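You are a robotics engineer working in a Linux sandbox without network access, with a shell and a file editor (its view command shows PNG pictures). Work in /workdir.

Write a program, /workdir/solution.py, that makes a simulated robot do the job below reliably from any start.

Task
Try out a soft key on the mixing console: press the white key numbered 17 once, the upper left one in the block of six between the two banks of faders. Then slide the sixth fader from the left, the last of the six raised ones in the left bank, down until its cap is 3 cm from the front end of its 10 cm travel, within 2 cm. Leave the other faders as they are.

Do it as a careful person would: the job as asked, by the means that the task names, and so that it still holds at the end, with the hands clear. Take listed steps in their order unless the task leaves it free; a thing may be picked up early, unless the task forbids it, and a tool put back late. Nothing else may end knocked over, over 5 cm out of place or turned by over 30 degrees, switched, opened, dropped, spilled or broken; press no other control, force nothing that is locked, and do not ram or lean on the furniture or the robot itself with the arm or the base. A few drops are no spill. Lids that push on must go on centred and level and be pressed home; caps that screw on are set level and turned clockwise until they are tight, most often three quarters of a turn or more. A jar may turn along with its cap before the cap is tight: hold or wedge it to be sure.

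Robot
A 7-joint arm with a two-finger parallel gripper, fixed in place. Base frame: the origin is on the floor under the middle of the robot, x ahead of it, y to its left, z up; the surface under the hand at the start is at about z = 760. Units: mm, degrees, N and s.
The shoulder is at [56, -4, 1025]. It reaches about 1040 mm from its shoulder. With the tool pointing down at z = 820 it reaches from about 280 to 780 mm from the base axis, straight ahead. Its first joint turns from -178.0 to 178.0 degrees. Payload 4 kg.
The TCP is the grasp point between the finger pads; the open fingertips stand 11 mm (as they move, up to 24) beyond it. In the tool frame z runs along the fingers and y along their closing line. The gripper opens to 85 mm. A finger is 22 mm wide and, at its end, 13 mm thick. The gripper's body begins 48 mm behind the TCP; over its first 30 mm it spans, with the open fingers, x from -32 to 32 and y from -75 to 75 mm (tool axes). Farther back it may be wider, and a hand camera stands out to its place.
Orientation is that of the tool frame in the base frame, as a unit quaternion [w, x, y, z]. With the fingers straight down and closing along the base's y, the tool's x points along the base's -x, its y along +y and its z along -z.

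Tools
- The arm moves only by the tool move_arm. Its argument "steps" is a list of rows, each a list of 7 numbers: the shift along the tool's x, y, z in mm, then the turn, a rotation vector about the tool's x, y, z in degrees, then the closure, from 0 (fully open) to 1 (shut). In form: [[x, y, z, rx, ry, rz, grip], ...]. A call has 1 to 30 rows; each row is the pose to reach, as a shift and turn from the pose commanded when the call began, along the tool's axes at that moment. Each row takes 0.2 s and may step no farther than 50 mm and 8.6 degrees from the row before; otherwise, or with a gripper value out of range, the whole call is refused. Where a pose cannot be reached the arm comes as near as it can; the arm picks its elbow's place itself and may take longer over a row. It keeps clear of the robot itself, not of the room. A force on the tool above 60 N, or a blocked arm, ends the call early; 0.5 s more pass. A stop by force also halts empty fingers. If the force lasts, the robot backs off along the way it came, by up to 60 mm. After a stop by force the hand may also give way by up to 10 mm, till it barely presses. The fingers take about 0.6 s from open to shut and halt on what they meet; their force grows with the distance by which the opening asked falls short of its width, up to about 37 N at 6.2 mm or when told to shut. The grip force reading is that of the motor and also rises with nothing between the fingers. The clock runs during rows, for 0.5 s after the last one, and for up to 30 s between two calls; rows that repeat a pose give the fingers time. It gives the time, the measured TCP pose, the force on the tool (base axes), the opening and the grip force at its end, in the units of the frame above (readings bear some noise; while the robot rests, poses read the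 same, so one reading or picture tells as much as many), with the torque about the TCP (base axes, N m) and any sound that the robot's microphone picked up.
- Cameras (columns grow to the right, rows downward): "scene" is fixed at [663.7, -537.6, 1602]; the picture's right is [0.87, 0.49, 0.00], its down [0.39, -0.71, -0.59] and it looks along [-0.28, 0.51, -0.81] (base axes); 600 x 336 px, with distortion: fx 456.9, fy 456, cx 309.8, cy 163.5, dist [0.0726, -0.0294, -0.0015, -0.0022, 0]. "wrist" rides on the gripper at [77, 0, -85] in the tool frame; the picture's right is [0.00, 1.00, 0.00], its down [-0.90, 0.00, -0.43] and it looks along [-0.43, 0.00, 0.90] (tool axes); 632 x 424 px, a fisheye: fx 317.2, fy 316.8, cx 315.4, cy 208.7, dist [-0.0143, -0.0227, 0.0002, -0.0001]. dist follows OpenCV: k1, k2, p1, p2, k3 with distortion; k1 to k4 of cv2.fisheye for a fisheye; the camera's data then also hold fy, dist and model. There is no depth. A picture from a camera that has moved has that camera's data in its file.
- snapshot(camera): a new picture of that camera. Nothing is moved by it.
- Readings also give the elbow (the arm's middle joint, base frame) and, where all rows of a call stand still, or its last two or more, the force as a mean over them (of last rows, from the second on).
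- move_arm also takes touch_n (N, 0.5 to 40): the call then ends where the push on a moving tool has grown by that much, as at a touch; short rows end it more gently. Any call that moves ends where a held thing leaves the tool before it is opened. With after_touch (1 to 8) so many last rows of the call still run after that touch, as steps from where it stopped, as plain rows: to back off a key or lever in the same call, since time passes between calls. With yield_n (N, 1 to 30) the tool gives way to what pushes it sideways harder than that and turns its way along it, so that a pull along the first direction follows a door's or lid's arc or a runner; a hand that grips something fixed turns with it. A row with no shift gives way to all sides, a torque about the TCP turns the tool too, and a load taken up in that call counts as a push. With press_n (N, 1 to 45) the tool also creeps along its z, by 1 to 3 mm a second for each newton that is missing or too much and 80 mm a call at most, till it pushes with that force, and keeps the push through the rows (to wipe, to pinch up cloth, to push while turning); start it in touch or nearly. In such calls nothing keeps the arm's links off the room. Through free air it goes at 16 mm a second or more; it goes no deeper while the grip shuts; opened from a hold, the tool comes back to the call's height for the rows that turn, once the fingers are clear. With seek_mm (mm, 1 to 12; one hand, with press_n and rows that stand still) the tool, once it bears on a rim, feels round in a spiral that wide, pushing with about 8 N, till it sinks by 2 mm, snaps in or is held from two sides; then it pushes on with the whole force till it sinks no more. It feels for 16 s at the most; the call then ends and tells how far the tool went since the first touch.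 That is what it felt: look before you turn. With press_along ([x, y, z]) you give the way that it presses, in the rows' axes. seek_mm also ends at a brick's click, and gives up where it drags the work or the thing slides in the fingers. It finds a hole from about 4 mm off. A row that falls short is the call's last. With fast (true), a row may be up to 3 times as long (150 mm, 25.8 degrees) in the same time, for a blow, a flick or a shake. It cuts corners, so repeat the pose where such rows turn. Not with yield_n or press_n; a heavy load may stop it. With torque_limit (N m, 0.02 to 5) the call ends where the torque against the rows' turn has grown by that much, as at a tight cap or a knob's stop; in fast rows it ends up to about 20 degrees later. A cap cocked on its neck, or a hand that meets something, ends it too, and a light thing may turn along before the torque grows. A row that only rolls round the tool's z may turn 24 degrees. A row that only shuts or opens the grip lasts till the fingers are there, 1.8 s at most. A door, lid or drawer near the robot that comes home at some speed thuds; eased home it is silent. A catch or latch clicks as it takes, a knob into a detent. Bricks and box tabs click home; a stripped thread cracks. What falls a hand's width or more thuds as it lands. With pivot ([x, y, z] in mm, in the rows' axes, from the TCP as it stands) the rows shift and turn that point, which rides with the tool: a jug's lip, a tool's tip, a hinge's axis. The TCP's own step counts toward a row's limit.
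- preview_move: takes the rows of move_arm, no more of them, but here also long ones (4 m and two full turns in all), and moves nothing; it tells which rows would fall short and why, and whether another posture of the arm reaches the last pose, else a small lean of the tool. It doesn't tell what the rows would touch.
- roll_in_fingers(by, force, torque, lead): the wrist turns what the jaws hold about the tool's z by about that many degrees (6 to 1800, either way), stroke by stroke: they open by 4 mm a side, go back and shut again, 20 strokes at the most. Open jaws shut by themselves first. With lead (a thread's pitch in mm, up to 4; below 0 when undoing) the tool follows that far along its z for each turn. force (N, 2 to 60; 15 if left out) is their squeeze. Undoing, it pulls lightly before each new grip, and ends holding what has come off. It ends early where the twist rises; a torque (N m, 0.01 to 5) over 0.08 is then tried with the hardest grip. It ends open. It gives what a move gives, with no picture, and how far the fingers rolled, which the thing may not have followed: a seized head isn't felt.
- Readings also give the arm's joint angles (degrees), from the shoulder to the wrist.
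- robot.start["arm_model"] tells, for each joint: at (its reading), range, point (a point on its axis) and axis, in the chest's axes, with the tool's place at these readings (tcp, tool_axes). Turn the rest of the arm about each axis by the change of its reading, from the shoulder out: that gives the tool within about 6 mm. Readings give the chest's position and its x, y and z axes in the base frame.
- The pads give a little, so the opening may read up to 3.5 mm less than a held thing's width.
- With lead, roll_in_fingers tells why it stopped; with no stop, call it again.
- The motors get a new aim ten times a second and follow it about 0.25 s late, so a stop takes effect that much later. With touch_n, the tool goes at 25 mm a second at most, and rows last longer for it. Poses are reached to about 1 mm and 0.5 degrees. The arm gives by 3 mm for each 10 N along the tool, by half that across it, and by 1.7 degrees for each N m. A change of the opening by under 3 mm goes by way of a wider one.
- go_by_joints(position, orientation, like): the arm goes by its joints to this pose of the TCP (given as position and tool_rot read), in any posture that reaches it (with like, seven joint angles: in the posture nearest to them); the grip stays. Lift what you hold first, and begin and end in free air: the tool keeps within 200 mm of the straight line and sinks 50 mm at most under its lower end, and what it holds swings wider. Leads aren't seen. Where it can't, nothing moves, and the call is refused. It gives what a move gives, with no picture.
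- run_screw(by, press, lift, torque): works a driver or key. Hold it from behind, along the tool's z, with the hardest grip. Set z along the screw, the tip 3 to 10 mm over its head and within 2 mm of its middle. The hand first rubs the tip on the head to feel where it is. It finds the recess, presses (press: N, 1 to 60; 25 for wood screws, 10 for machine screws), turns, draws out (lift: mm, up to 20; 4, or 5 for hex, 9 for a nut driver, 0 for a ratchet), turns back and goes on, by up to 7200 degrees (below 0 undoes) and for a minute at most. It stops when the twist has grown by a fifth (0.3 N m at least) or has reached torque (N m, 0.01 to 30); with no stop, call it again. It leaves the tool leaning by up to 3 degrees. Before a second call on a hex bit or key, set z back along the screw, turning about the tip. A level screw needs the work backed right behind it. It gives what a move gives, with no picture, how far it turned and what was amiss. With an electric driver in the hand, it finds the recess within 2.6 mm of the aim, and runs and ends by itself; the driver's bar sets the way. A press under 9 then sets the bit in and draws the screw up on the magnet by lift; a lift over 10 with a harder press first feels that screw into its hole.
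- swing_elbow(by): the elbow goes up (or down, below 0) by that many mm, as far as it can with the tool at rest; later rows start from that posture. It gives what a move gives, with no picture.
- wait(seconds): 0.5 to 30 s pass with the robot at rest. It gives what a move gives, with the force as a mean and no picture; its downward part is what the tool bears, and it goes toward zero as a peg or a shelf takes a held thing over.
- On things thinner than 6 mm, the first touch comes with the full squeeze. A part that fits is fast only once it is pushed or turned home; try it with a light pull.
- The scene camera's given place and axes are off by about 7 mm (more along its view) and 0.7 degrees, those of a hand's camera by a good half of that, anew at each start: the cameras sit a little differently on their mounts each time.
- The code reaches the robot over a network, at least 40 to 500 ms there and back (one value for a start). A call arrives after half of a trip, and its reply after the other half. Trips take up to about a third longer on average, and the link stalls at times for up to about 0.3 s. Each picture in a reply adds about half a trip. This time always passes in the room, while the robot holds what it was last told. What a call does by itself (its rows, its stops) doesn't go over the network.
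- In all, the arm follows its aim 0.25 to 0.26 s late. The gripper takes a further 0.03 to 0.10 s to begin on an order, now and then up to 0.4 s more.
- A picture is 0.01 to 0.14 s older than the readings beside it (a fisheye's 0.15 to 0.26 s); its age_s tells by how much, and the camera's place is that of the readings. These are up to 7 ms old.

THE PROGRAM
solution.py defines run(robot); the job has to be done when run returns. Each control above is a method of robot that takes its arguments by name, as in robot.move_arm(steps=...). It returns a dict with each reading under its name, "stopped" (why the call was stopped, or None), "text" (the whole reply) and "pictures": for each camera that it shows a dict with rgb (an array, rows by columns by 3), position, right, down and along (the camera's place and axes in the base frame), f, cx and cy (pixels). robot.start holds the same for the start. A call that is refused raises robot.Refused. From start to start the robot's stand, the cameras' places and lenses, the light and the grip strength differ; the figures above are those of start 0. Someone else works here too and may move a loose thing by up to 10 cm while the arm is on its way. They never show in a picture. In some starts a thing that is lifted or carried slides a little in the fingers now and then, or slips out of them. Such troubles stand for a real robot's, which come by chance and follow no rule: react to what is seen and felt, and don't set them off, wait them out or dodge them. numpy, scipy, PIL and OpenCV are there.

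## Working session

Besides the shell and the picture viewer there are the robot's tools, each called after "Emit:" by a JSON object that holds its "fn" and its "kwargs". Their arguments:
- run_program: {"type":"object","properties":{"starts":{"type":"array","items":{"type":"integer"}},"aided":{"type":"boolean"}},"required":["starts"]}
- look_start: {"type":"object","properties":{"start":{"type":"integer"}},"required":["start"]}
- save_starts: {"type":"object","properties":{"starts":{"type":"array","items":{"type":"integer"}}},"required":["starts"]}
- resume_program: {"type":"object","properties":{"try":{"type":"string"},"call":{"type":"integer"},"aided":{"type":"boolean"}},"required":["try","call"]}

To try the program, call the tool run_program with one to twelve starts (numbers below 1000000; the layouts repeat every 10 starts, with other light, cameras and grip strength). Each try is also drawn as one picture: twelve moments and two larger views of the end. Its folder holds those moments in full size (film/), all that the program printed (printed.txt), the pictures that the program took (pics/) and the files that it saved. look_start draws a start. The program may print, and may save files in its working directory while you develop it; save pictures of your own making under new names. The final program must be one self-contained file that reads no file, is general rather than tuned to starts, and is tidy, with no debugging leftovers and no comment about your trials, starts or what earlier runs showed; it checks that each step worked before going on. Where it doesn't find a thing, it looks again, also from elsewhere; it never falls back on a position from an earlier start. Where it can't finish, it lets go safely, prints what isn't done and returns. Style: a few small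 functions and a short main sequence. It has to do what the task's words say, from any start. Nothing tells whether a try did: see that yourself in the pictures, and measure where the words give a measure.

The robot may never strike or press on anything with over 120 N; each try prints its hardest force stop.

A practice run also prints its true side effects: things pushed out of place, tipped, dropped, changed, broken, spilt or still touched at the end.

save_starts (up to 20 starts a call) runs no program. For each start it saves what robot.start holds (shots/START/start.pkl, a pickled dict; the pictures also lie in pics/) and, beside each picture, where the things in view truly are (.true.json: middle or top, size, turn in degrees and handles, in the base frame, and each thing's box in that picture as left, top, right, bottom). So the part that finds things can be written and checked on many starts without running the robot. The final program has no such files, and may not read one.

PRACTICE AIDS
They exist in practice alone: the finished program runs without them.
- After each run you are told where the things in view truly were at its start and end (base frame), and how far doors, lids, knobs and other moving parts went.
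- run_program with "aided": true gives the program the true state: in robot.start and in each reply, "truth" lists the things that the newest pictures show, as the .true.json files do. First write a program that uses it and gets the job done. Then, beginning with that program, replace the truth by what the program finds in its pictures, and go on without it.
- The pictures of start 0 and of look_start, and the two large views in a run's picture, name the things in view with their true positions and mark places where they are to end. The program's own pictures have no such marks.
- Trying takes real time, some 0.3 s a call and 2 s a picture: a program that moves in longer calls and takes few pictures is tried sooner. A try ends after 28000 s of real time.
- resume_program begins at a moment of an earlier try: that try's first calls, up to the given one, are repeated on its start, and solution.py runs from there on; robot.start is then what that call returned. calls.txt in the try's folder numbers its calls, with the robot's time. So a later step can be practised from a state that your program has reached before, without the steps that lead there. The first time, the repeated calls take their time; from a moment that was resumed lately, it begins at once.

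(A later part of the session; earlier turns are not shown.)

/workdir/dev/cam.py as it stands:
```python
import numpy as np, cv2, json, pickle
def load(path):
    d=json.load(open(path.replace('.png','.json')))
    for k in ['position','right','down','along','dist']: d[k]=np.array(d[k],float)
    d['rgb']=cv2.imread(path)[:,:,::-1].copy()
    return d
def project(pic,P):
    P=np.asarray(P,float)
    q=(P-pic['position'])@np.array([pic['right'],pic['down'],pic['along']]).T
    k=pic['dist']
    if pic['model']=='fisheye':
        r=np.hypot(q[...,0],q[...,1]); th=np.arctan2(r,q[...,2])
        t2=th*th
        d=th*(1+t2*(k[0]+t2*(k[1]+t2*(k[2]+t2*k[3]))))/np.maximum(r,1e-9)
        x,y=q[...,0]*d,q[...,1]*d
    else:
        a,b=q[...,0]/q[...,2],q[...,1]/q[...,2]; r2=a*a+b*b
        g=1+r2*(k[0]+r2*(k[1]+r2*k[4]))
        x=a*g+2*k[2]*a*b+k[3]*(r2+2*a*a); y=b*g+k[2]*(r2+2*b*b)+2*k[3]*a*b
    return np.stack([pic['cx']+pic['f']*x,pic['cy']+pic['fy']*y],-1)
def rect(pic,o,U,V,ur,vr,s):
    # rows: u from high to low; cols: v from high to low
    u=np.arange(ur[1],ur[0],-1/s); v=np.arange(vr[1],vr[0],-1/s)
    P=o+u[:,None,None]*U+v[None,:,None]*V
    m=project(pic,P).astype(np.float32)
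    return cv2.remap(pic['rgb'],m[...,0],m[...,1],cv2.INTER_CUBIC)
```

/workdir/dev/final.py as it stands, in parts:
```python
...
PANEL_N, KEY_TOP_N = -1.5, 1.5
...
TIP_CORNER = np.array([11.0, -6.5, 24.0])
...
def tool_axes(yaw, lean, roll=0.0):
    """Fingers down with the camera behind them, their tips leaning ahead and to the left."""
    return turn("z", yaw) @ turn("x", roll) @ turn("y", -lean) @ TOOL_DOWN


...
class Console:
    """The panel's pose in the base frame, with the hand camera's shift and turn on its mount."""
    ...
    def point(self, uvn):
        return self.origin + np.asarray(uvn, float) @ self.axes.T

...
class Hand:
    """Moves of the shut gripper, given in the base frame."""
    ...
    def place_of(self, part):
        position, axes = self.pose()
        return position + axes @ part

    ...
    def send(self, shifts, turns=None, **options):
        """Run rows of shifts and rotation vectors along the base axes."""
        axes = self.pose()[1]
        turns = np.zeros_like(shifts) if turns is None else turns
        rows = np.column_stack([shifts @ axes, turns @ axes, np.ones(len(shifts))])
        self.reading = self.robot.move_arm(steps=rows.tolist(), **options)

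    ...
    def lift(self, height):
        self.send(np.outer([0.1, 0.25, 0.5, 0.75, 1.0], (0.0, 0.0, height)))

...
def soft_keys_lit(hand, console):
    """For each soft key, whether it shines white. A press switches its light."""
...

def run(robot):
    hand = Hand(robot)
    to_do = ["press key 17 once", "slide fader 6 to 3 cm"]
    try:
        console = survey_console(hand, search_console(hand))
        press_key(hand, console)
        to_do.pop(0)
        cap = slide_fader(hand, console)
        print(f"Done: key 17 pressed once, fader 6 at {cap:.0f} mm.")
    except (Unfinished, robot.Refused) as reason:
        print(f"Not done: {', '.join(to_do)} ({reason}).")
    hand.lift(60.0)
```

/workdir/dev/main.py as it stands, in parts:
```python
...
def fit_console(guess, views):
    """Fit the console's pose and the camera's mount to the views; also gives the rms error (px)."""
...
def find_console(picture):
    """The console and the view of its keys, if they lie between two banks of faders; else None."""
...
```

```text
truly, at the start (base frame, mm): soft seventeen key middle [679.0, -212.0, 845.0], slid to -0.0 (shut 0.0, open 2.0); strip six fader middle [636.0, -18.0, 847.0], slid to 70.5 (shut 0.0, open 100.0); strip seven fader middle [566.0, -45.0, 842.0], slid to -0.0 (shut 0.0, open 100.0); strip eight fader middle [566.0, -71.0, 842.0], slid to -0.0 (shut 0.0, open 100.0); strip nine fader middle [566.0, -97.0, 842.0], slid to -0.0 (shut 0.0, open 100.0); strip ten fader middle [566.0, -123.0, 842.0], slid to -0.0 (shut 0.0, open 100.0); strip eleven fader middle [566.0, -149.0, 842.0], slid to -0.0 (shut 0.0, open 100.0); strip twelve fader middle [566.0, -176.0, 842.0], slid to -0.0 (shut 0.0, open 100.0); strip five fader middle [636.0, 8.0, 847.0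], slid to 70.5 (shut 0.0, open 100.0); strip four fader middle [635.0, 34.0, 847.0], slid to 69.0 (shut 0.0, open 100.0); left layer d key middle [564.0, 158.0, 836.0], slid to -0.0 (shut 0.0, open 2.0); strip two fader middle [626.0, 86.0, 847.0], slid to 60.0 (shut 0.0, open 100.0); strip three fader middle [638.0, 60.0, 847.0], slid to 72.0 (shut 0.0, open 100.0); left layer c key middle [583.0, 158.0, 838.0], slid to -0.0 (shut 0.0, open 2.0); strip one fader middle [632.0, 113.0, 847.0], slid to 66.0 (shut 0.0, open 100.0); left layer b key middle [602.0, 158.0, 839.0], slid to -0.0 (shut 0.0, open 2.0)
truly, at the end (base frame, mm): soft seventeen key middle [679.0, -212.0, 845.0], slid to -0.0 (shut 0.0, open 2.0); strip six fader middle [596.0, -18.0, 844.0], slid to 30.2 (shut 0.0, open 100.0); strip five fader middle [636.0, 8.0, 847.0], slid to 70.5 (shut 0.0, open 100.0); strip four fader middle [635.0, 34.0, 847.0], slid to 69.0 (shut 0.0, open 100.0); strip six solo key middle [713.0, -18.0, 849.0], slid to -0.0 (shut 0.0, open 2.0); strip five solo key middle [713.0, 8.0, 849.0], slid to -0.0 (shut 0.0, open 2.0); strip seven solo key middle [713.0, -45.0, 849.0], slid to -0.0 (shut 0.0, open 2.0); strip six select key middle [731.0, -18.0, 854.0], slid to -0.0 (shut 0.0, open 2.0); strip five select key middle [731.0, 8.0, 854.0], slid to -0.0 (shut 0.0, open 2.0); strip three fader middle [638.0, 60.0, 847.0], slid to 72.0 (shut 0.0, open 100.0); strip four solo key middle [713.0, 34.0, 849.0], slid to -0.0 (shut 0.0, open 2.0); strip seven select key middle [731.0, -45.0, 854.0], slid to -0.0 (shut 0.0, open 2.0); strip four select key middle [731.0, 34.0, 854.0], slid to -0.0 (shut 0.0, open 2.0); strip six mute key middle [752.0, -18.0, 859.0],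 slid to -0.0 (shut 0.0, open 2.0); strip eight solo key middle [713.0, -71.0, 849.0], slid to -0.0 (shut 0.0, open 2.0); strip five mute key middle [752.0, 8.0, 859.0], slid to -0.0 (shut 0.0, open 2.0)
truly, parts that move: soft seventeen key slides from 0 (shut) to 2 (open) mm: -0 at the start, -0 to -0 on the way, -0 at the end; strip six fader slides from 0 (shut) to 100 (open) mm: 70.5 at the start, 30.2 to 70.5 on the way, 30.2 at the end; strip seven fader slides from 0 (shut) to 100 (open) mm: -0 at the start, -0 to -0 on the way, -0 at the end; strip eight fader slides from 0 (shut) to 100 (open) mm: -0 at the start, -0 to -0 on the way, -0 at the end; strip nine fader slides from 0 (shut) to 100 (open) mm: -0 at the start, -0 to -0 on the way, -0 at the end; strip ten fader slides from 0 (shut) to 100 (open) mm: -0 at the start, -0 to -0 on the way, -0 at the end; strip eleven fader slides from 0 (shut) to 100 (open) mm: -0 at the start, -0 to -0 on the way, -0 at the end; strip twelve fader slides from 0 (shut) to 100 (open) mm: -0 at the start, -0 to -0 on the way, -0 at the end
Done: key 17 pressed once, fader 6 at 32 mm.

start 24674: the program ran to its end; ended at 42 s after 27 calls; force stops 0; side effects: none; picture: runs/020_start24674/film.png
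truly, at the start (base frame, mm): soft seventeen key middle [679.0, -112.0, 845.0], slid to -0.0 (shut 0.0, open 2.0); strip six fader middle [636.0, 82.0, 847.0], slid to 70.5 (shut 0.0, open 100.0); strip thirteen fader middle [566.0, -198.0, 842.0], slid to -0.0 (shut 0.0, open 100.0); right layer d key middle [564.0, -163.0, 836.0], slid to -0.0 (shut 0.0, open 2.0); strip fourteen fader middle [566.0, -224.0, 842.0], slid to -0.0 (shut 0.0, open 100.0); strip twelve fader middle [566.0, -76.0, 842.0], slid to -0.0 (shut 0.0, open 100.0); right layer c key middle [583.0, -163.0, 838.0], slid to -0.0 (shut 0.0, open 2.0); strip fifteen fader middle [566.0, -251.0, 842.0], slid to -0.0 (shut 0.0, open 100.0); strip eleven fader middle [566.0, -49.0, 842.0], slid to -0.0 (shut 0.0, open 100.0); right layer b key middle [602.0, -163.0, 839.0], slid to -0.0 (shut 0.0, open 2.0); strip sixteen fader middle [566.0, -277.0, 842.0], slid to -0.0 (shut 0.0, open 100.0); strip ten fader middle [566.0, -23.0, 842.0], slid to -0.0 (shut 0.0, open 100.0); right layer a key middle [621.0, -163.0, 840.0], slid to -0.0 (shut 0.0, open 2.0); strip seventeen fader middle [566.0, -303.0, 842.0], slid to -0.0 (shut 0.0, open 100.0); strip nine fader middle [566.0, 3.0, 842.0], slid to -0.0 (shut 0.0, open 100.0); strip eighteen fader middle [566.0, -329.0, 842.0], slid to -0.0 (shut 0.0, open 100.0)
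truly, at the end (base frame, mm): soft seventeen key middle [679.0, -112.0, 845.0], slid to -0.0 (shut 0.0, open 2.0); strip six fader middle [593.0, 82.0, 844.0], slid to 27.6 (shut 0.0, open 100.0); strip five fader middle [636.0, 108.0, 847.0], slid to 70.5 (shut 0.0, open 100.0); strip four fader middle [635.0, 134.0, 847.0], slid to 69.0 (shut 0.0, open 100.0); strip six solo key middle [713.0, 82.0, 849.0], slid to -0.0 (shut 0.0, open 2.0); strip five solo key middle [713.0, 108.0, 849.0], slid to -0.0 (shut 0.0, open 2.0); strip three fader middle [638.0, 160.0, 847.0], slid to 72.0 (shut 0.0, open 100.0); strip seven solo key middle [713.0, 55.0, 849.0], slid to -0.0 (shut 0.0, open 2.0); strip six select key middle [731.0, 82.0, 854.0], slid to -0.0 (shut 0.0, open 2.0); strip four solo key middle [713.0, 134.0, 849.0], slid to -0.0 (shut 0.0, open 2.0); strip seven select key middle [731.0, 55.0, 854.0], slid to -0.0 (shut 0.0, open 2.0); strip four select key middle [731.0, 134.0, 854.0], slid to -0.0 (shut 0.0, open 2.0); strip six mute key middle [752.0, 82.0, 859.0], slid to -0.0 (shut 0.0, open 2.0); strip eight solo key middle [713.0, 29.0, 849.0], slid to -0.0 (shut 0.0, open 2.0); strip three solo key middle [713.0, 160.0, 849.0], slid to -0.0 (shut 0.0, open 2.0); strip seven mute key middle [752.0, 55.0, 859.0], slid to -0.0 (shut 0.0, open 2.0)
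truly, parts that move: soft seventeen key slides from 0 (shut) to 2 (open) mm: -0 at the start, -0 to -0 on the way, -0 at the end; strip six fader slides from 0 (shut) to 100 (open) mm: 70.5 at the start, 27.6 to 70.5 on the way, 27.6 at the end; strip thirteen fader slides from 0 (shut) to 100 (open) mm: -0 at the start, -0 to -0 on the way, -0 at the end; right layer d key slides from 0 (shut) to 2 (open) mm: -0 at the start, -0 to -0 on the way, -0 at the end; strip fourteen fader slides from 0 (shut) to 100 (open) mm: -0 at the start, -0 to -0 on the way, -0 at the end; strip twelve fader slides from 0 (shut) to 100 (open) mm: -0 at the start, -0 to -0 on the way, -0 at the end; right layer c key slides from 0 (shut) to 2 (open) mm: -0 at the start, -0 to -0 on the way, -0 at the end; strip fifteen fader slides from 0 (shut) to 100 (open) mm: -0 at the start, -0 to -0 on the way, -0 at the end
Done: key 17 pressed once, fader 6 at 30 mm.

start 35795: the program ran to its end; ended at 46 s after 27 calls; force stops 0; side effects: none; picture: runs/020_start35795/film.png
truly, at the start (base frame, mm): soft seventeen key middle [679.0, -161.0, 845.0], slid to -0.0 (shut 0.0, open 2.0); strip six fader middle [636.0, 32.0, 847.0], slid to 70.5 (shut 0.0, open 100.0); strip nine fader middle [566.0, -47.0, 842.0], slid to -0.0 (shut 0.0, open 100.0); strip eight fader middle [566.0, -21.0, 842.0], slid to -0.0 (shut 0.0, open 100.0); strip ten fader middle [566.0, -73.0, 842.0], slid to -0.0 (shut 0.0, open 100.0); strip seven fader middle [566.0, 6.0, 842.0], slid to -0.0 (shut 0.0, open 100.0); strip eleven fader middle [566.0, -99.0, 842.0], slid to -0.0 (shut 0.0, open 100.0); strip twelve fader middle [566.0, -125.0, 842.0], slid to -0.0 (shut 0.0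, open 100.0); right layer d key middle [564.0, -212.0, 836.0], slid to -0.0 (shut 0.0, open 2.0); right layer c key middle [583.0, -212.0, 838.0], slid to -0.0 (shut 0.0, open 2.0); strip five fader middle [636.0, 58.0, 847.0], slid to 70.5 (shut 0.0, open 100.0); strip thirteen fader middle [566.0, -248.0, 842.0], slid to -0.0 (shut 0.0, open 100.0); strip four fader middle [635.0, 84.0, 847.0], slid to 69.0 (shut 0.0, open 100.0); right layer b key middle [602.0, -212.0, 839.0], slid to -0.0 (shut 0.0, open 2.0); strip fourteen fader middle [566.0, -274.0, 842.0], slid to -0.0 (shut 0.0, open 100.0); right layer a key middle [621.0, -212.0, 840.0], slid to -0.0 (shut 0.0, open 2.0)
truly, at the end (base frame, mm): soft seventeen key middle [679.0, -161.0, 845.0], slid to -0.0 (shut 0.0, open 2.0); strip six fader middle [596.0, 32.0, 844.0], slid to 30.7 (shut 0.0, open 100.0); strip five fader middle [636.0, 58.0, 847.0], slid to 70.5 (shut 0.0, open 100.0); strip four fader middle [635.0, 84.0, 847.0], slid to 69.0 (shut 0.0, open 100.0); strip six solo key middle [713.0, 32.0, 849.0], slid to -0.0 (shut 0.0, open 2.0); strip five solo key middle [713.0, 58.0, 849.0], slid to -0.0 (shut 0.0, open 2.0); strip six select key middle [731.0, 32.0, 854.0], slid to -0.0 (shut 0.0, open 2.0); strip seven solo key middle [713.0, 6.0, 849.0], slid to -0.0 (shut 0.0, open 2.0); strip five select key middle [731.0, 58.0, 854.0], slid to -0.0 (shut 0.0, open 2.0); strip three fader middle [638.0, 110.0, 847.0], slid to 72.0 (shut 0.0, open 100.0); strip four solo key middle [713.0, 84.0, 849.0], slid to -0.0 (shut 0.0, open 2.0); strip seven select key middle [731.0, 6.0, 854.0], slid to -0.0 (shut 0.0, open 2.0); strip four select key middle [731.0, 84.0, 854.0], slid to -0.0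 (shut 0.0, open 2.0); strip six mute key middle [752.0, 32.0, 859.0], slid to -0.0 (shut 0.0, open 2.0); strip five mute key middle [752.0, 58.0, 859.0], slid to -0.0 (shut 0.0, open 2.0); strip eight solo key middle [713.0, -21.0, 849.0], slid to -0.0 (shut 0.0, open 2.0)
truly, parts that move: soft seventeen key slides from 0 (shut) to 2 (open) mm: -0 at the start, -0 to -0 on the way, -0 at the end; strip six fader slides from 0 (shut) to 100 (open) mm: 70.5 at the start, 30.7 to 70.5 on the way, 30.7 at the end; strip nine fader slides from 0 (shut) to 100 (open) mm: -0 at the start, -0 to -0 on the way, -0 at the end; strip eight fader slides from 0 (shut) to 100 (open) mm: -0 at the start, -0 to -0 on the way, -0 at the end; strip ten fader slides from 0 (shut) to 100 (open) mm: -0 at the start, -0 to -0 on the way, -0 at the end; strip seven fader slides from 0 (shut) to 100 (open) mm: -0 at the start, -0 to -0 on the way, -0 at the end; strip eleven fader slides from 0 (shut) to 100 (open) mm: -0 at the start, -0 to -0 on the way, -0 at the end; strip twelve fader slides from 0 (shut) to 100 (open) mm: -0 at the start, -0 to -0 on the way, -0 at the end
Done: key 17 pressed once, fader 6 at 31 mm.

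start 48206: the program ran to its end; ended at 26 s after 18 calls; force stops 0; side effects: none; picture: runs/020_start48206/film.png
truly, at the start (base frame, mm): soft seventeen key middle [679.0, -211.0, 845.0], slid to -0.0 (shut 0.0, open 2.0); strip six fader middle [636.0, -18.0, 847.0], slid to 70.5 (shut 0.0, open 100.0)
truly, at the end (base frame, mm): soft seventeen key middle [679.0, -211.0, 845.0], slid to -0.0 (shut 0.0, open 2.0); strip six fader middle [636.0, -18.0, 847.0], slid to 70.5 (shut 0.0, open 100.0); route key middle [731.0, -238.0, 854.0], slid to -0.0 (shut 0.0, open 2.0); soft nineteen key middle [679.0, -237.0, 845.0], slid to -0.0 (shut 0.0, open 2.0); equaliser mode key middle [771.0, -212.0, 864.0], slid to -0.0 (shut 0.0, open 2.0); compressor mode key middle [771.0, -238.0, 864.0], slid to -0.0 (shut 0.0, open 2.0); strip twelve select key middle [731.0, -175.0, 854.0], slid to -0.0 (shut 0.0, open 2.0); soft eighteen key middle [664.0, -211.0, 843.0], slid to -0.0 (shut 0.0, open 2.0); soft twenty key middle [664.0, -237.0, 843.0], slid to -0.0 (shut 0.0, open 2.0); strip twelve solo key middle [713.0, -175.0, 849.0], slid to -0.0 (shut 0.0, open 2.0); strip twelve knob middle [780.0, -175.0, 875.0], turned to 0.0 degrees (shut 0.0, open 360.0); strip twelve mute key middle [752.0, -175.0, 859.0], slid to -0.0 (shut 0.0, open 2.0); soft twenty-one key middle [679.0, -263.0, 845.0], slid to -0.0 (shut 0.0, open 2.0); left screen value knob middle [815.0, -218.0, 894.0], turned to 0.0 degrees (shut 0.0, open 360.0); filter mode key middle [771.0, -264.0, 864.0], slid to -0.0 (shut 0.0, open 2.0); gain mode key middle [785.0, -212.0, 867.0], slid to -0.0 (shut 0.0, open 2.0)
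truly, parts that move: soft seventeen key slides from 0 (shut) to 2 (open) mm: -0 at the start, -0 to -0 on the way, -0 at the end; strip six fader slides from 0 (shut) to 100 (open) mm: 70.5 at the start, 70.5 to 70.5 on the way, 70.5 at the end; strip ten fader slides from 0 (shut) to 100 (open) mm: -0 at the start, -0 to -0 on the way, -0 at the end; strip eleven fader slides from 0 (shut) to 100 (open) mm: -0 at the start, -0 to -0 on the way, -0 at the end; strip nine fader slides from 0 (shut) to 100 (open) mm: -0 at the start, -0 to -0 on the way, -0 at the end; strip twelve fader slides from 0 (shut) to 100 (open) mm: -0 at the start, -0 to -0 on the way, -0 at the end; strip eight fader slides from 0 (shut) to 100 (open) mm: -0 at the start, -0 to -0 on the way, -0 at the end; strip seven fader slides from 0 (shut) to 100 (open) mm: -0 at the start, -0 to -0 on the way, -0 at the end
Not done: press key 17 once, slide fader 6 to 3 cm (1 clicks and the lights do not confirm one press of key 17).

start 61337: the program ran to its end; ended at 55 s after 27 calls; force stops 0; side effects: none; picture: runs/020_start61337/film.png
truly, at the start (base frame, mm): soft seventeen key middle [679.0, -112.0, 845.0], slid to -0.0 (shut 0.0, open 2.0); strip six fader middle [636.0, 82.0, 847.0], slid to 70.5 (shut 0.0, open 100.0); strip seven fader middle [566.0, 55.0, 842.0], slid to -0.0 (shut 0.0, open 100.0); strip eight fader middle [566.0, 29.0, 842.0], slid to -0.0 (shut 0.0, open 100.0); strip nine fader middle [566.0, 3.0, 842.0], slid to -0.0 (shut 0.0, open 100.0); strip ten fader middle [566.0, -23.0, 842.0], slid to -0.0 (shut 0.0, open 100.0); strip eleven fader middle [566.0, -49.0, 842.0], slid to -0.0 (shut 0.0, open 100.0); strip twelve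 fader middle [566.0, -76.0, 842.0], slid to -0.0 (shut 0.0, open 100.0); strip five fader middle [636.0, 108.0, 847.0], slid to 70.5 (shut 0.0, open 100.0); strip four fader middle [635.0, 134.0, 847.0], slid to 69.0 (shut 0.0, open 100.0)
truly, at the end (base frame, mm): soft seventeen key middle [679.0, -112.0, 845.0], slid to -0.0 (shut 0.0, open 2.0); strip six fader middle [593.0, 82.0, 844.0], slid to 27.0 (shut 0.0, open 100.0); strip five fader middle [636.0, 108.0, 847.0], slid to 70.5 (shut 0.0, open 100.0); strip four fader middle [635.0, 134.0, 847.0], slid to 69.0 (shut 0.0, open 100.0); strip six solo key middle [713.0, 82.0, 849.0], slid to -0.0 (shut 0.0, open 2.0); strip five solo key middle [713.0, 108.0, 849.0], slid to -0.0 (shut 0.0, open 2.0); strip seven solo key middle [713.0, 55.0, 849.0], slid to -0.0 (shut 0.0, open 2.0); strip three fader middle [638.0, 160.0, 847.0], slid to 72.0 (shut 0.0, open 100.0); strip six select key middle [731.0, 82.0, 854.0], slid to -0.0 (shut 0.0, open 2.0); strip five select key middle [731.0, 108.0, 854.0], slid to -0.0 (shut 0.0, open 2.0); strip four solo key middle [713.0, 134.0, 849.0], slid to -0.0 (shut 0.0, open 2.0); strip seven select key middle [731.0, 55.0, 854.0], slid to -0.0 (shut 0.0, open 2.0); strip four select key middle [731.0, 134.0, 854.0], slid to -0.0 (shut 0.0, open 2.0); strip eight solo key middle [713.0, 29.0, 849.0], slid to -0.0 (shut 0.0, open 2.0); strip six mute key middle [752.0, 82.0, 859.0], slid to -0.0 (shut 0.0, open 2.0); strip eight select key middle [731.0, 29.0, 854.0], slid to -0.0 (shut 0.0, open 2.0)
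truly, parts that move: soft seventeen key slides from 0 (shut) to 2 (open) mm: -0 at the start, -0 to -0 on the way, -0 at the end; strip six fader slides from 0 (shut) to 100 (open) mm: 70.5 at the start, 27 to 70.5 on the way, 27 at the end; strip seven fader slides from 0 (shut) to 100 (open) mm: -0 at the start, -0 to -0 on the way, -0 at the end; strip eight fader slides from 0 (shut) to 100 (open) mm: -0 at the start, -0 to -0 on the way, -0 at the end; strip nine fader slides from 0 (shut) to 100 (open) mm: -0 at the start, -0 to -0 on the way, -0 at the end; strip ten fader slides from 0 (shut) to 100 (open) mm: -0 at the start, -0 to -0 on the way, -0 at the end; strip eleven fader slides from 0 (shut) to 100 (open) mm: -0 at the start, -0 to -0 on the way, -0 at the end; strip twelve fader slides from 0 (shut) to 100 (open) mm: -0 at the start, -0 to -0 on the way, -0 at the end
Done: key 17 pressed once, fader 6 at 29 mm.

start 70918: the program ran to its end; ended at 53 s after 27 calls; force stops 0; side effects: none; picture: runs/020_start70918/film.png
truly, at the start (base frame, mm): soft seventeen key middle [679.0, -162.0, 845.0], slid to -0.0 (shut 0.0, open 2.0); strip six fader middle [636.0, 32.0, 847.0], slid to 70.5 (shut 0.0, open 100.0); strip eight fader middle [566.0, -21.0, 842.0], slid to -0.0 (shut 0.0, open 100.0); strip seven fader middle [566.0, 5.0, 842.0], slid to -0.0 (shut 0.0, open 100.0); strip nine fader middle [566.0, -47.0, 842.0], slid to -0.0 (shut 0.0, open 100.0); strip ten fader middle [566.0, -73.0, 842.0], slid to -0.0 (shut 0.0, open 100.0); strip eleven fader middle [566.0, -99.0, 842.0], slid to -0.0 (shut 0.0, open 100.0); strip twelve fader middle [566.0, -126.0, 842.0], slid to -0.0 (shut 0.0, open 100.0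); strip five fader middle [636.0, 58.0, 847.0], slid to 70.5 (shut 0.0, open 100.0); strip four fader middle [635.0, 84.0, 847.0], slid to 69.0 (shut 0.0, open 100.0); right layer d key middle [564.0, -213.0, 836.0], slid to -0.0 (shut 0.0, open 2.0); strip three fader middle [638.0, 110.0, 847.0], slid to 72.0 (shut 0.0, open 100.0); right layer c key middle [583.0, -213.0, 838.0], slid to -0.0 (shut 0.0, open 2.0); strip two fader middle [626.0, 136.0, 847.0], slid to 60.0 (shut 0.0, open 100.0); strip thirteen fader middle [566.0, -248.0, 842.0], slid to -0.0 (shut 0.0, open 100.0); right layer b key middle [602.0, -213.0, 839.0], slid to -0.0 (shut 0.0, open 2.0)
truly, at the end (base frame, mm): soft seventeen key middle [679.0, -162.0, 845.0], slid to -0.0 (shut 0.0, open 2.0); strip six fader middle [595.0, 32.0, 844.0], slid to 29.0 (shut 0.0, open 100.0); strip five fader middle [636.0, 58.0, 847.0], slid to 70.5 (shut 0.0, open 100.0); strip four fader middle [635.0, 84.0, 847.0], slid to 69.0 (shut 0.0, open 100.0); strip six solo key middle [713.0, 32.0, 849.0], slid to -0.0 (shut 0.0, open 2.0); strip five solo key middle [713.0, 58.0, 849.0], slid to -0.0 (shut 0.0, open 2.0); strip seven solo key middle [713.0, 5.0, 849.0], slid to -0.0 (shut 0.0, open 2.0); strip six select key middle [731.0, 32.0, 854.0], slid to -0.0 (shut 0.0, open 2.0); strip five select key middle [731.0, 58.0, 854.0], slid to -0.0 (shut 0.0, open 2.0); strip three fader middle [638.0, 110.0, 847.0], slid to 72.0 (shut 0.0, open 100.0); strip four solo key middle [713.0, 84.0, 849.0], slid to -0.0 (shut 0.0, open 2.0); strip seven select key middle [731.0, 5.0, 854.0], slid to -0.0 (shut 0.0, open 2.0); strip four select key middle [731.0, 84.0, 854.0], slid to -0.0 (shut 0.0, open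 2.0); strip six mute key middle [752.0, 32.0, 859.0], slid to -0.0 (shut 0.0, open 2.0); strip eight solo key middle [713.0, -21.0, 849.0], slid to -0.0 (shut 0.0, open 2.0); strip seven mute key middle [752.0, 5.0, 859.0], slid to -0.0 (shut 0.0, open 2.0)
truly, parts that move: soft seventeen key slides from 0 (shut) to 2 (open) mm: -0 at the start, -0 to -0 on the way, -0 at the end; strip six fader slides from 0 (shut) to 100 (open) mm: 70.5 at the start, 29 to 70.5 on the way, 29 at the end; strip eight fader slides from 0 (shut) to 100 (open) mm: -0 at the start, -0 to -0 on the way, -0 at the end; strip seven fader slides from 0 (shut) to 100 (open) mm: -0 at the start, -0 to -0 on the way, -0 at the end; strip nine fader slides from 0 (shut) to 100 (open) mm: -0 at the start, -0 to -0 on the way, -0 at the end; strip ten fader slides from 0 (shut) to 100 (open) mm: -0 at the start, -0 to -0 on the way, -0 at the end; strip eleven fader slides from 0 (shut) to 100 (open) mm: -0 at the start, -0 to -0 on the way, -0 at the end; strip twelve fader slides from 0 (shut) to 100 (open) mm: -0 at the start, -0 to -0 on the way, -0 at the end
Done: key 17 pressed once, fader 6 at 30 mm.

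start 83459: the program ran to its end; ended at 54 s after 27 calls; force stops 0; side effects: none; picture: runs/020_start83459/film.png
truly, at the start (base frame, mm): soft seventeen key middle [679.0, -212.0, 845.0], slid to -0.0 (shut 0.0, open 2.0); strip six fader middle [636.0, -18.0, 847.0], slid to 70.5 (shut 0.0, open 100.0); strip seven fader middle [566.0, -45.0, 842.0], slid to -0.0 (shut 0.0, open 100.0); strip eight fader middle [566.0, -71.0, 842.0], slid to -0.0 (shut 0.0, open 100.0); strip nine fader middle [566.0, -97.0, 842.0], slid to -0.0 (shut 0.0, open 100.0); strip ten fader middle [566.0, -123.0, 842.0], slid to -0.0 (shut 0.0, open 100.0); left layer d key middle [564.0, 158.0, 836.0], slid to -0.0 (shut 0.0, open 2.0); strip eleven fader middle [566.0, -149.0, 842.0], slid to -0.0 (shut 0.0, open 100.0); strip four fader middle [635.0, 34.0, 847.0], slid to 69.0 (shut 0.0, open 100.0); strip five fader middle [636.0, 8.0, 847.0], slid to 70.5 (shut 0.0, open 100.0); strip two fader middle [626.0, 86.0, 847.0], slid to 60.0 (shut 0.0, open 100.0); left layer c key middle [583.0, 158.0, 838.0], slid to -0.0 (shut 0.0, open 2.0); strip three fader middle [638.0, 60.0, 847.0], slid to 72.0 (shut 0.0, open 100.0); strip one fader middle [632.0, 113.0, 847.0], slid to 66.0 (shut 0.0, open 100.0); strip twelve fader middle [566.0, -176.0, 842.0], slid to -0.0 (shut 0.0, open 100.0); left layer b key middle [602.0, 158.0, 839.0], slid to -0.0 (shut 0.0, open 2.0)
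truly, at the end (base frame, mm): soft seventeen key middle [679.0, -212.0, 845.0], slid to -0.0 (shut 0.0, open 2.0); strip six fader middle [595.0, -18.0, 844.0], slid to 28.9 (shut 0.0, open 100.0); strip five fader middle [636.0, 8.0, 847.0], slid to 70.5 (shut 0.0, open 100.0); strip four fader middle [635.0, 34.0, 847.0], slid to 69.0 (shut 0.0, open 100.0); strip six solo key middle [713.0, -18.0, 849.0], slid to -0.0 (shut 0.0, open 2.0); strip five solo key middle [713.0, 8.0, 849.0], slid to -0.0 (shut 0.0, open 2.0); strip seven solo key middle [713.0, -45.0, 849.0], slid to -0.0 (shut 0.0, open 2.0); strip six select key middle [731.0, -18.0, 854.0], slid to -0.0 (shut 0.0, open 2.0); strip three fader middle [638.0, 60.0, 847.0], slid to 72.0 (shut 0.0, open 100.0); strip five select key middle [731.0, 8.0, 854.0], slid to -0.0 (shut 0.0, open 2.0); strip four solo key middle [713.0, 34.0, 849.0], slid to -0.0 (shut 0.0, open 2.0); strip seven select key middle [731.0, -45.0, 854.0], slid to -0.0 (shut 0.0, open 2.0); strip four select key middle [731.0, 34.0, 854.0], slid to -0.0 (shut 0.0, open 2.0); strip six mute key middle [752.0, -18.0, 859.0], slid to -0.0 (shut 0.0, open 2.0); strip eight solo key middle [713.0, -71.0, 849.0], slid to -0.0 (shut 0.0, open 2.0); strip seven mute key middle [752.0, -45.0, 859.0], slid to -0.0 (shut 0.0, open 2.0)
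truly, parts that move: soft seventeen key slides from 0 (shut) to 2 (open) mm: -0 at the start, -0 to -0 on the way, -0 at the end; strip six fader slides from 0 (shut) to 100 (open) mm: 70.5 at the start, 28.9 to 70.5 on the way, 28.9 at the end; strip seven fader slides from 0 (shut) to 100 (open) mm: -0 at the start, -0 to -0 on the way, -0 at the end; strip eight fader slides from 0 (shut) to 100 (open) mm: -0 at the start, -0 to -0 on the way, -0 at the end; strip nine fader slides from 0 (shut) to 100 (open) mm: -0 at the start, -0 to -0 on the way, -0 at the end; strip ten fader slides from 0 (shut) to 100 (open) mm: -0 at the start, -0 to -0 on the way, -0 at the end; left layer d key slides from 0 (shut) to 2 (open) mm: -0 at the start, -0 to -0 on the way, -0 at the end; strip eleven fader slides from 0 (shut) to 100 (open) mm: -0 at the start, -0 to -0 on the way, -0 at the end
Done: key 17 pressed once, fader 6 at 32 mm.

start 412001: the program ran to its end; ended at 60 s after 29 calls; force stops 0; side effects: none; picture: runs/020_start412001/film.png
truly, at the start (base frame, mm): soft seventeen key middle [679.0, -112.0, 845.0], slid to -0.0 (shut 0.0, open 2.0); strip six fader middle [636.0, 82.0, 847.0], slid to 70.5 (shut 0.0, open 100.0); strip seven fader middle [566.0, 55.0, 842.0], slid to -0.0 (shut 0.0, open 100.0); strip two fader middle [626.0, 186.0, 847.0], slid to 60.0 (shut 0.0, open 100.0); strip eight fader middle [566.0, 29.0, 842.0], slid to -0.0 (shut 0.0, open 100.0); strip four fader middle [635.0, 134.0, 847.0], slid to 69.0 (shut 0.0, open 100.0); strip one fader middle [632.0, 213.0, 847.0], slid to 66.0 (shut 0.0, open 100.0); strip three fader middle [638.0, 160.0, 847.0], slid to 72.0 (shut 0.0, open 100.0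); strip five fader middle [636.0, 108.0, 847.0], slid to 70.5 (shut 0.0, open 100.0); strip nine fader middle [566.0, 3.0, 842.0], slid to -0.0 (shut 0.0, open 100.0); strip ten fader middle [566.0, -23.0, 842.0], slid to -0.0 (shut 0.0, open 100.0); strip eleven fader middle [566.0, -49.0, 842.0], slid to -0.0 (shut 0.0, open 100.0); strip twelve fader middle [566.0, -76.0, 842.0], slid to -0.0 (shut 0.0, open 100.0); strip four solo key middle [713.0, 134.0, 849.0], slid to -0.0 (shut 0.0, open 2.0); strip five solo key middle [713.0, 108.0, 849.0], slid to -0.0 (shut 0.0, open 2.0); strip six solo key middle [713.0, 82.0, 849.0], slid to -0.0 (shut 0.0, open 2.0)
truly, at the end (base frame, mm): soft seventeen key middle [679.0, -112.0, 845.0], slid to -0.0 (shut 0.0, open 2.0); strip six fader middle [598.0, 82.0, 845.0], slid to 32.1 (shut 0.0, open 100.0); strip five fader middle [636.0, 108.0, 847.0], slid to 70.5 (shut 0.0, open 100.0); strip four fader middle [635.0, 134.0, 847.0], slid to 69.0 (shut 0.0, open 100.0); strip six solo key middle [713.0, 82.0, 849.0], slid to -0.0 (shut 0.0, open 2.0); strip five solo key middle [713.0, 108.0, 849.0], slid to -0.0 (shut 0.0, open 2.0); strip six select key middle [731.0, 82.0, 854.0], slid to -0.0 (shut 0.0, open 2.0); strip seven solo key middle [713.0, 55.0, 849.0], slid to -0.0 (shut 0.0, open 2.0); strip five select key middle [731.0, 108.0, 854.0], slid to -0.0 (shut 0.0, open 2.0); strip three fader middle [638.0, 160.0, 847.0], slid to 72.0 (shut 0.0, open 100.0); strip four solo key middle [713.0, 134.0, 849.0], slid to -0.0 (shut 0.0, open 2.0); strip seven select key middle [731.0, 55.0, 854.0], slid to -0.0 (shut 0.0, open 2.0); strip four select key middle [731.0, 134.0, 854.0], slid to -0.0 (shut 0.0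, open 2.0); strip six mute key middle [752.0, 82.0, 859.0], slid to -0.0 (shut 0.0, open 2.0); strip five mute key middle [752.0, 108.0, 859.0], slid to -0.0 (shut 0.0, open 2.0); strip eight solo key middle [713.0, 29.0, 849.0], slid to -0.0 (shut 0.0, open 2.0)
truly, parts that move: soft seventeen key slides from 0 (shut) to 2 (open) mm: -0 at the start, -0 to -0 on the way, -0 at the end; strip six fader slides from 0 (shut) to 100 (open) mm: 70.5 at the start, 32.1 to 70.5 on the way, 32.1 at the end; strip seven fader slides from 0 (shut) to 100 (open) mm: -0 at the start, -0 to -0 on the way, -0 at the end; strip two fader slides from 0 (shut) to 100 (open) mm: 60 at the start, 60 to 60 on the way, 60 at the end; strip eight fader slides from 0 (shut) to 100 (open) mm: -0 at the start, -0 to -0 on the way, -0 at the end; strip four fader slides from 0 (shut) to 100 (open) mm: 69 at the start, 69 to 69 on the way, 69 at the end; strip one fader slides from 0 (shut) to 100 (open) mm: 66 at the start, 66 to 66 on the way, 66 at the end; strip three fader slides from 0 (shut) to 100 (open) mm: 72 at the start, 72 to 72 on the way, 72 at the end
Done: key 17 pressed once, fader 6 at 32 mm.

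start 977763: the program ran to its end; ended at 41 s after 27 calls; force stops 0; side effects: none; picture: runs/020_start977763/film.png
truly, at the start (base frame, mm): soft seventeen key middle [679.0, -212.0, 845.0], slid to -0.0 (shut 0.0, open 2.0); strip six fader middle [636.0, -18.0, 847.0], slid to 70.5 (shut 0.0, open 100.0); strip twelve fader middle [566.0, -176.0, 842.0], slid to -0.0 (shut 0.0, open 100.0); strip eleven fader middle [566.0, -149.0, 842.0], slid to -0.0 (shut 0.0, open 100.0); strip ten fader middle [566.0, -123.0, 842.0], slid to -0.0 (shut 0.0, open 100.0); right layer d key middle [564.0, -263.0, 836.0], slid to -0.0 (shut 0.0, open 2.0); strip nine fader middle [566.0, -97.0, 842.0], slid to -0.0 (shut 0.0, open 100.0); strip thirteen fader middle [566.0, -298.0, 842.0], slid to -0.0 (shut 0.0, open 100.0); right layer c key middle [583.0, -263.0, 838.0], slid to -0.0 (shut 0.0, open 2.0); strip eight fader middle [566.0, -71.0, 842.0], slid to -0.0 (shut 0.0, open 100.0); strip fourteen fader middle [566.0, -324.0, 842.0], slid to -0.0 (shut 0.0, open 100.0); right layer b key middle [602.0, -263.0, 839.0], slid to -0.0 (shut 0.0, open 2.0); strip seven fader middle [566.0, -45.0, 842.0], slid to -0.0 (shut 0.0, open 100.0); right layer a key middle [621.0, -263.0, 840.0], slid to -0.0 (shut 0.0, open 2.0); strip fifteen fader middle [566.0, -351.0, 842.0], slid to -0.0 (shut 0.0, open 100.0); strip sixteen fader middle [566.0, -377.0, 842.0], slid to -0.0 (shut 0.0, open 100.0)
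truly, at the end (base frame, mm): soft seventeen key middle [679.0, -212.0, 845.0], slid to -0.0 (shut 0.0, open 2.0); strip six fader middle [594.0, -18.0, 844.0], slid to 28.6 (shut 0.0, open 100.0); strip five fader middle [636.0, 8.0, 847.0], slid to 70.5 (shut 0.0, open 100.0); strip four fader middle [635.0, 34.0, 847.0], slid to 69.0 (shut 0.0, open 100.0); strip six solo key middle [713.0, -18.0, 849.0], slid to -0.0 (shut 0.0, open 2.0); strip five solo key middle [713.0, 8.0, 849.0], slid to -0.0 (shut 0.0, open 2.0); strip six select key middle [731.0, -18.0, 854.0], slid to -0.0 (shut 0.0, open 2.0); strip seven solo key middle [713.0, -45.0, 849.0], slid to -0.0 (shut 0.0, open 2.0); strip five select key middle [731.0, 8.0, 854.0], slid to -0.0 (shut 0.0, open 2.0); strip four solo key middle [713.0, 34.0, 849.0], slid to -0.0 (shut 0.0, open 2.0); strip three fader middle [638.0, 60.0, 847.0], slid to 72.0 (shut 0.0, open 100.0); strip seven select key middle [731.0, -45.0, 854.0], slid to -0.0 (shut 0.0, open 2.0); strip four select key middle [731.0, 34.0, 854.0], slid to -0.0 (shut 0.0, open 2.0); strip six mute key middle [752.0, -18.0, 859.0], slid to -0.0 (shut 0.0, open 2.0); strip eight solo key middle [713.0, -71.0, 849.0], slid to -0.0 (shut 0.0, open 2.0); strip five mute key middle [752.0, 8.0, 859.0], slid to -0.0 (shut 0.0, open 2.0)
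truly, parts that move: soft seventeen key slides from 0 (shut) to 2 (open) mm: -0 at the start, -0 to -0 on the way, -0 at the end; strip six fader slides from 0 (shut) to 100 (open) mm: 70.5 at the start, 28.6 to 70.5 on the way, 28.6 at the end; strip twelve fader slides from 0 (shut) to 100 (open) mm: -0 at the start, -0 to -0 on the way, -0 at the end; strip eleven fader slides from 0 (shut) to 100 (open) mm: -0 at the start, -0 to -0 on the way, -0 at the end; strip ten fader slides from 0 (shut) to 100 (open) mm: -0 at the start, -0 to -0 on the way, -0 at the end; right layer d key slides from 0 (shut) to 2 (open) mm: -0 at the start, -0 to -0 on the way, -0 at the end; strip nine fader slides from 0 (shut) to 100 (open) mm: -0 at the start, -0 to -0 on the way, -0 at the end; strip thirteen fader slides from 0 (shut) to 100 (open) mm: -0 at the start, -0 to -0 on the way, -0 at the end
Done: key 17 pressed once, fader 6 at 30 mm.
```

```bash
cd /workdir && ls runs/020_start48206/pics/*.png && cat runs/020_start48206/calls.txt && python3 - <<'EOF'
import cv2,glob,numpy as np
fs=sorted(glob.glob('runs/020_start48206/pics/*wrist.png'))
ims=[cv2.imread(f) for f in fs[-2:]]
top=np.hstack(ims)
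crop=np.hstack([cv2.resize(i[90:230,200:411],(632,424),interpolation=cv2.INTER_CUBIC) for i in ims])
cv2.imwrite('view/f48206.png',np.vstack([top,crop]))
EOF
```

```text
runs/020_start48206/pics/000_scene.png
runs/020_start48206/pics/000_wrist.png
runs/020_start48206/pics/003_wrist.png
runs/020_start48206/pics/006_wrist.png
runs/020_start48206/pics/008_wrist.png
runs/020_start48206/pics/011_wrist.png
runs/020_start48206/pics/013_wrist.png
runs/020_start48206/pics/021_wrist.png
1 2.7 s go_by_joints
2 4.2 s move_arm
3 4.3 s snapshot
4 6.8 s move_arm
5 6.8 s snapshot
6 10.3 s move_arm
7 10.4 s snapshot
8 14.0 s move_arm
9 14.1 s snapshot
10 15.8 s move_arm
11 15.9 s snapshot
12 17.5 s move_arm
13 19.4 s move_arm
14 21.6 s move_arm
15 23.1 s move_arm
16 24.7 s move_arm
17 24.8 s snapshot
18 26.4 s move_arm
```

View /workdir/view/f48206.png

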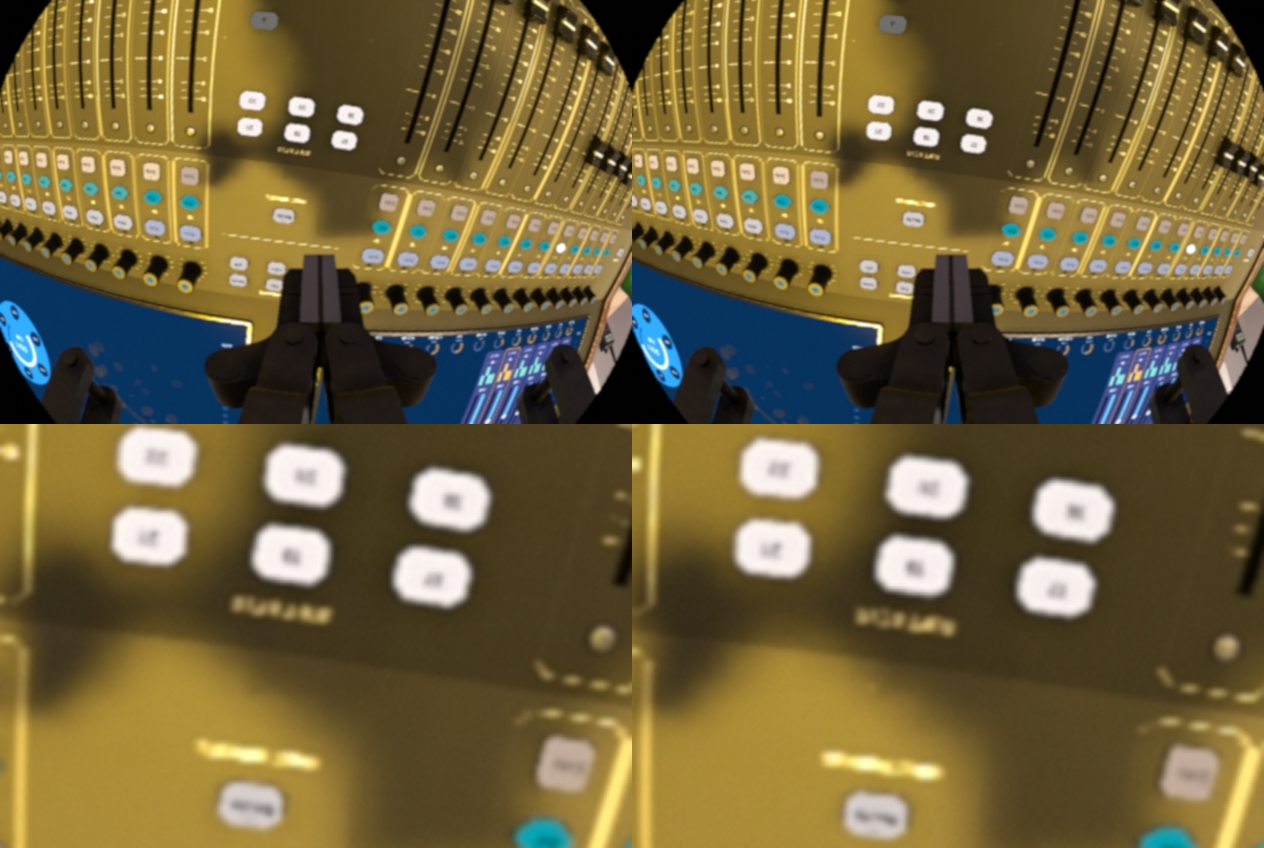

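```bash
cd /workdir && cat dev/chatter.py | head -80; ls runs | head -40; cat runs/013_start1/printed.txt | head -30
```

```text
def rig(robot):
    hand = Hand(robot)
    console = survey_console(hand, search_console(hand))
    up = console.axes[:, 2]
    def trial(name, n=15, lean=12.0, roll=0.0, yaw=0.0, grip=1.0, at=(-1.0,2.0), part=TIP_EDGE, path=None):
        spot = console.point((*at, KEY_TOP)); part=np.array(part,float)
        axes=turn("z",console.yaw)@turn("x",roll)@turn("y",-lean)@turn("z",yaw)@TOOL_DOWN
        hand.grip=grip
        hand.go(spot + 25.0 * up, axes, part)
        hand.go(spot + 4.0 * up, axes, part, within=3.5, step=4)
        if path is None: path=[3,*np.arange(1.5,-6.1,-1.25),*np.arange(-4.75,2,1.25),4]*2
        a=[]
        for i in range(n):
            r=hand.send(spot-hand.place_of(part)+np.outer(path, up))
            a.append(str(r.get("heard")).count("click"))
        print(name,"".join(map(str,a)),"w",r["width"],"ff",r["finger_force"])
        hand.go(spot + 30.0 * up, axes, part)
    return trial
002_start1
003_start0
004_start1
005_start0
005_start1
005_start2
006_start1
007_start1
008_start1
009_start1
009_start3
010_start1
010_start2
011_start1
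012_start1
013_start1
013_start4
013_start6
013_start8
014_start6
015_start11
015_start14
015_start6
015_start9
016_start105
016_start107
016_start112
016_start123
016_start138
016_start140
018_start18
018_start23
018_start27
018_start29
018_start31
018_start37
019_start18
020_start11583
020_start24674
020_start35795
DEV [ 678.73 -112.8   845.67] 0.2 [-2.07 -0.53  0.34 -0.11  0.08  0.24] 0.18064790770718622
20 4444444444444444444444444 w 0.0 ff 35.6
25 4444444444444444444444444 w 0.0 ff 35.4
30 4444444444444444444444444 w 0.0 ff 35.8
l30 22 4444444444444444444444444 w 0.0 ff 35.0
```

```bash
cd /workdir && python3 - <<'EOF'
import sys,glob,numpy as np
sys.path.insert(0,'dev')
import cam, main as m
for run in sorted(glob.glob('runs/020_*')+glob.glob('runs/018_*')):
    fs=sorted(glob.glob(run+'/pics/*wrist.png'))[2:]
    views=[]
    for f in fs:
        r=m.find_console(cam.load(f))
        if not r: continue
        views.append(r[1]); c,e=m.fit_console(r[0],views)
        rights=np.array([p['right'] for p,_,_ in views])
        if len(views)>=3 and (rights@rights.T).min()<0.6: break
    print(run,c.origin.round(2),round(c.yaw,2),c.mount.round(1),round(e,2),len(views))
EOF
```

```text
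runs/018_start18 [ 678.34 -162.26  844.82] 0.12 [-2.4  3.   2.8  0.1 -0.   0.1] 0.22 3
runs/018_start23 [ 678.35 -212.59  845.05] -0.17 [ 1.6  0.1  2.7  0.   0.  -0. ] 0.13 3
runs/018_start27 [ 679.44 -110.76  845.2 ] 0.14 [-1.7  2.2  4.5 -0.3  0.4  0. ] 0.11 3
runs/018_start29 [ 677.73 -212.52  845.51] 0.43 [ 1.7  0.1 -1.3 -0.1  0.1 -0. ] 0.2 3
runs/018_start31 [ 679.79 -112.9   845.24] -0.62 [-2.6 -2.8 -3.5  0.3 -0.2  0.3] 0.2 3
runs/018_start37 [ 679.61 -109.89  845.86] 0.58 [-2.9  4.5  0.8  0.2  0.2  0.2] 0.13 3
runs/020_start11583 [ 680.   -212.28  845.11] 0.01 [ 0.5  2.6 -4.3  0.1 -0.  -0. ] 0.11 3
runs/020_start24674 [ 677.35 -111.62  845.59] 0.39 [-2.   3.8 -3.  -0.2 -0.  -0.1] 0.11 3
runs/020_start35795 [ 679.11 -160.41  845.  ] -0.21 [-0.8 -1.5 -1.4  0.1 -0.  -0.1] 0.13 3
runs/020_start412001 [ 679.32 -111.36  843.96] -0.37 [ 4.5 -1.   1.3 -0.6 -0.1  0.2] 0.12 3
runs/020_start48206 [ 678.4  -212.49  845.  ] 0.0 [-1.7 -1.8  9.6  0.2  0.   0.2] 0.14 3
runs/020_start5010 [ 678.17 -212.07  845.03] 0.19 [ 1.8  0.2 11.4 -0.1 -0.  -0.3] 0.13 3
runs/020_start61337 [ 677.8  -111.94  846.27] 0.15 [-3.   0.1  2.9 -0.1 -0.1 -0.1] 0.09 3
runs/020_start70918 [ 677.89 -162.64  845.54] -0.08 [0.8 1.3 4.6 0.  0.3 0.2] 0.1 3
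runs/020_start7321 [ 677.59 -111.95  845.28] 0.04 [ 6.   0.3 -4.1  0.2 -0.1 -0.2] 0.52 3
runs/020_start83459 [ 679.3  -210.49  845.36] 0.33 [-0.8 -1.3 -9.   0.2  0.2  0.1] 0.09 3
runs/020_start9042 [ 679.5  -162.71  844.76] 0.16 [ 0.2 -3.7  2.9 -0.3 -0.1  0. ] 0.14 3
runs/020_start977763 [ 677.76 -212.16  844.92] -0.12 [-2.6  0.2 -5.5  0.3  0.1 -0. ] 0.14 3
```

```bash
cd /workdir && python3 - <<'EOF'
import sys,glob,numpy as np
sys.path.insert(0,'dev')
import cam, main as m
fs=sorted(glob.glob('runs/020_start48206/pics/*wrist.png'))[2:5]
views=[]
for f in fs:
    r=m.find_console(cam.load(f)); views.append(r[1]); c,e=m.fit_console(r[0],views)
s=open('dev/final.py').read()
s=s[:s.index('def run(robot)')]+f'''
def run(robot):
    hand=Hand(robot)
    console=Console({c.origin.tolist()},{float(c.yaw)},{c.mount.tolist()})
    axes, up = tool_axes(console.yaw, lean=20.0, roll=12.0), console.axes[:, 2]
    spot = console.point((-0.5, -0.5, KEY_TOP_N))
    print(robot.start["text"][:900])
    print("hover",((hand.place_of(TIP_CORNER)-spot)@console.axes).round(2))
    depth=8.0
    heights = [*np.linspace(12.0, -depth, 5)[1:], -depth, 4.0, 16.0, 28.0]
    hand.send(spot - hand.place_of(TIP_CORNER) + np.outer(heights, up))
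    print(hand.reading["text"][:900]); print(repr(hand.reading.get("heard")))
    hand.lift(20.0)
    print(repr(hand.reading.get("heard")))
    print(soft_keys_lit(hand,console))
'''
open('solution.py','w').write(s)
EOF
```

```text
(no output)
```

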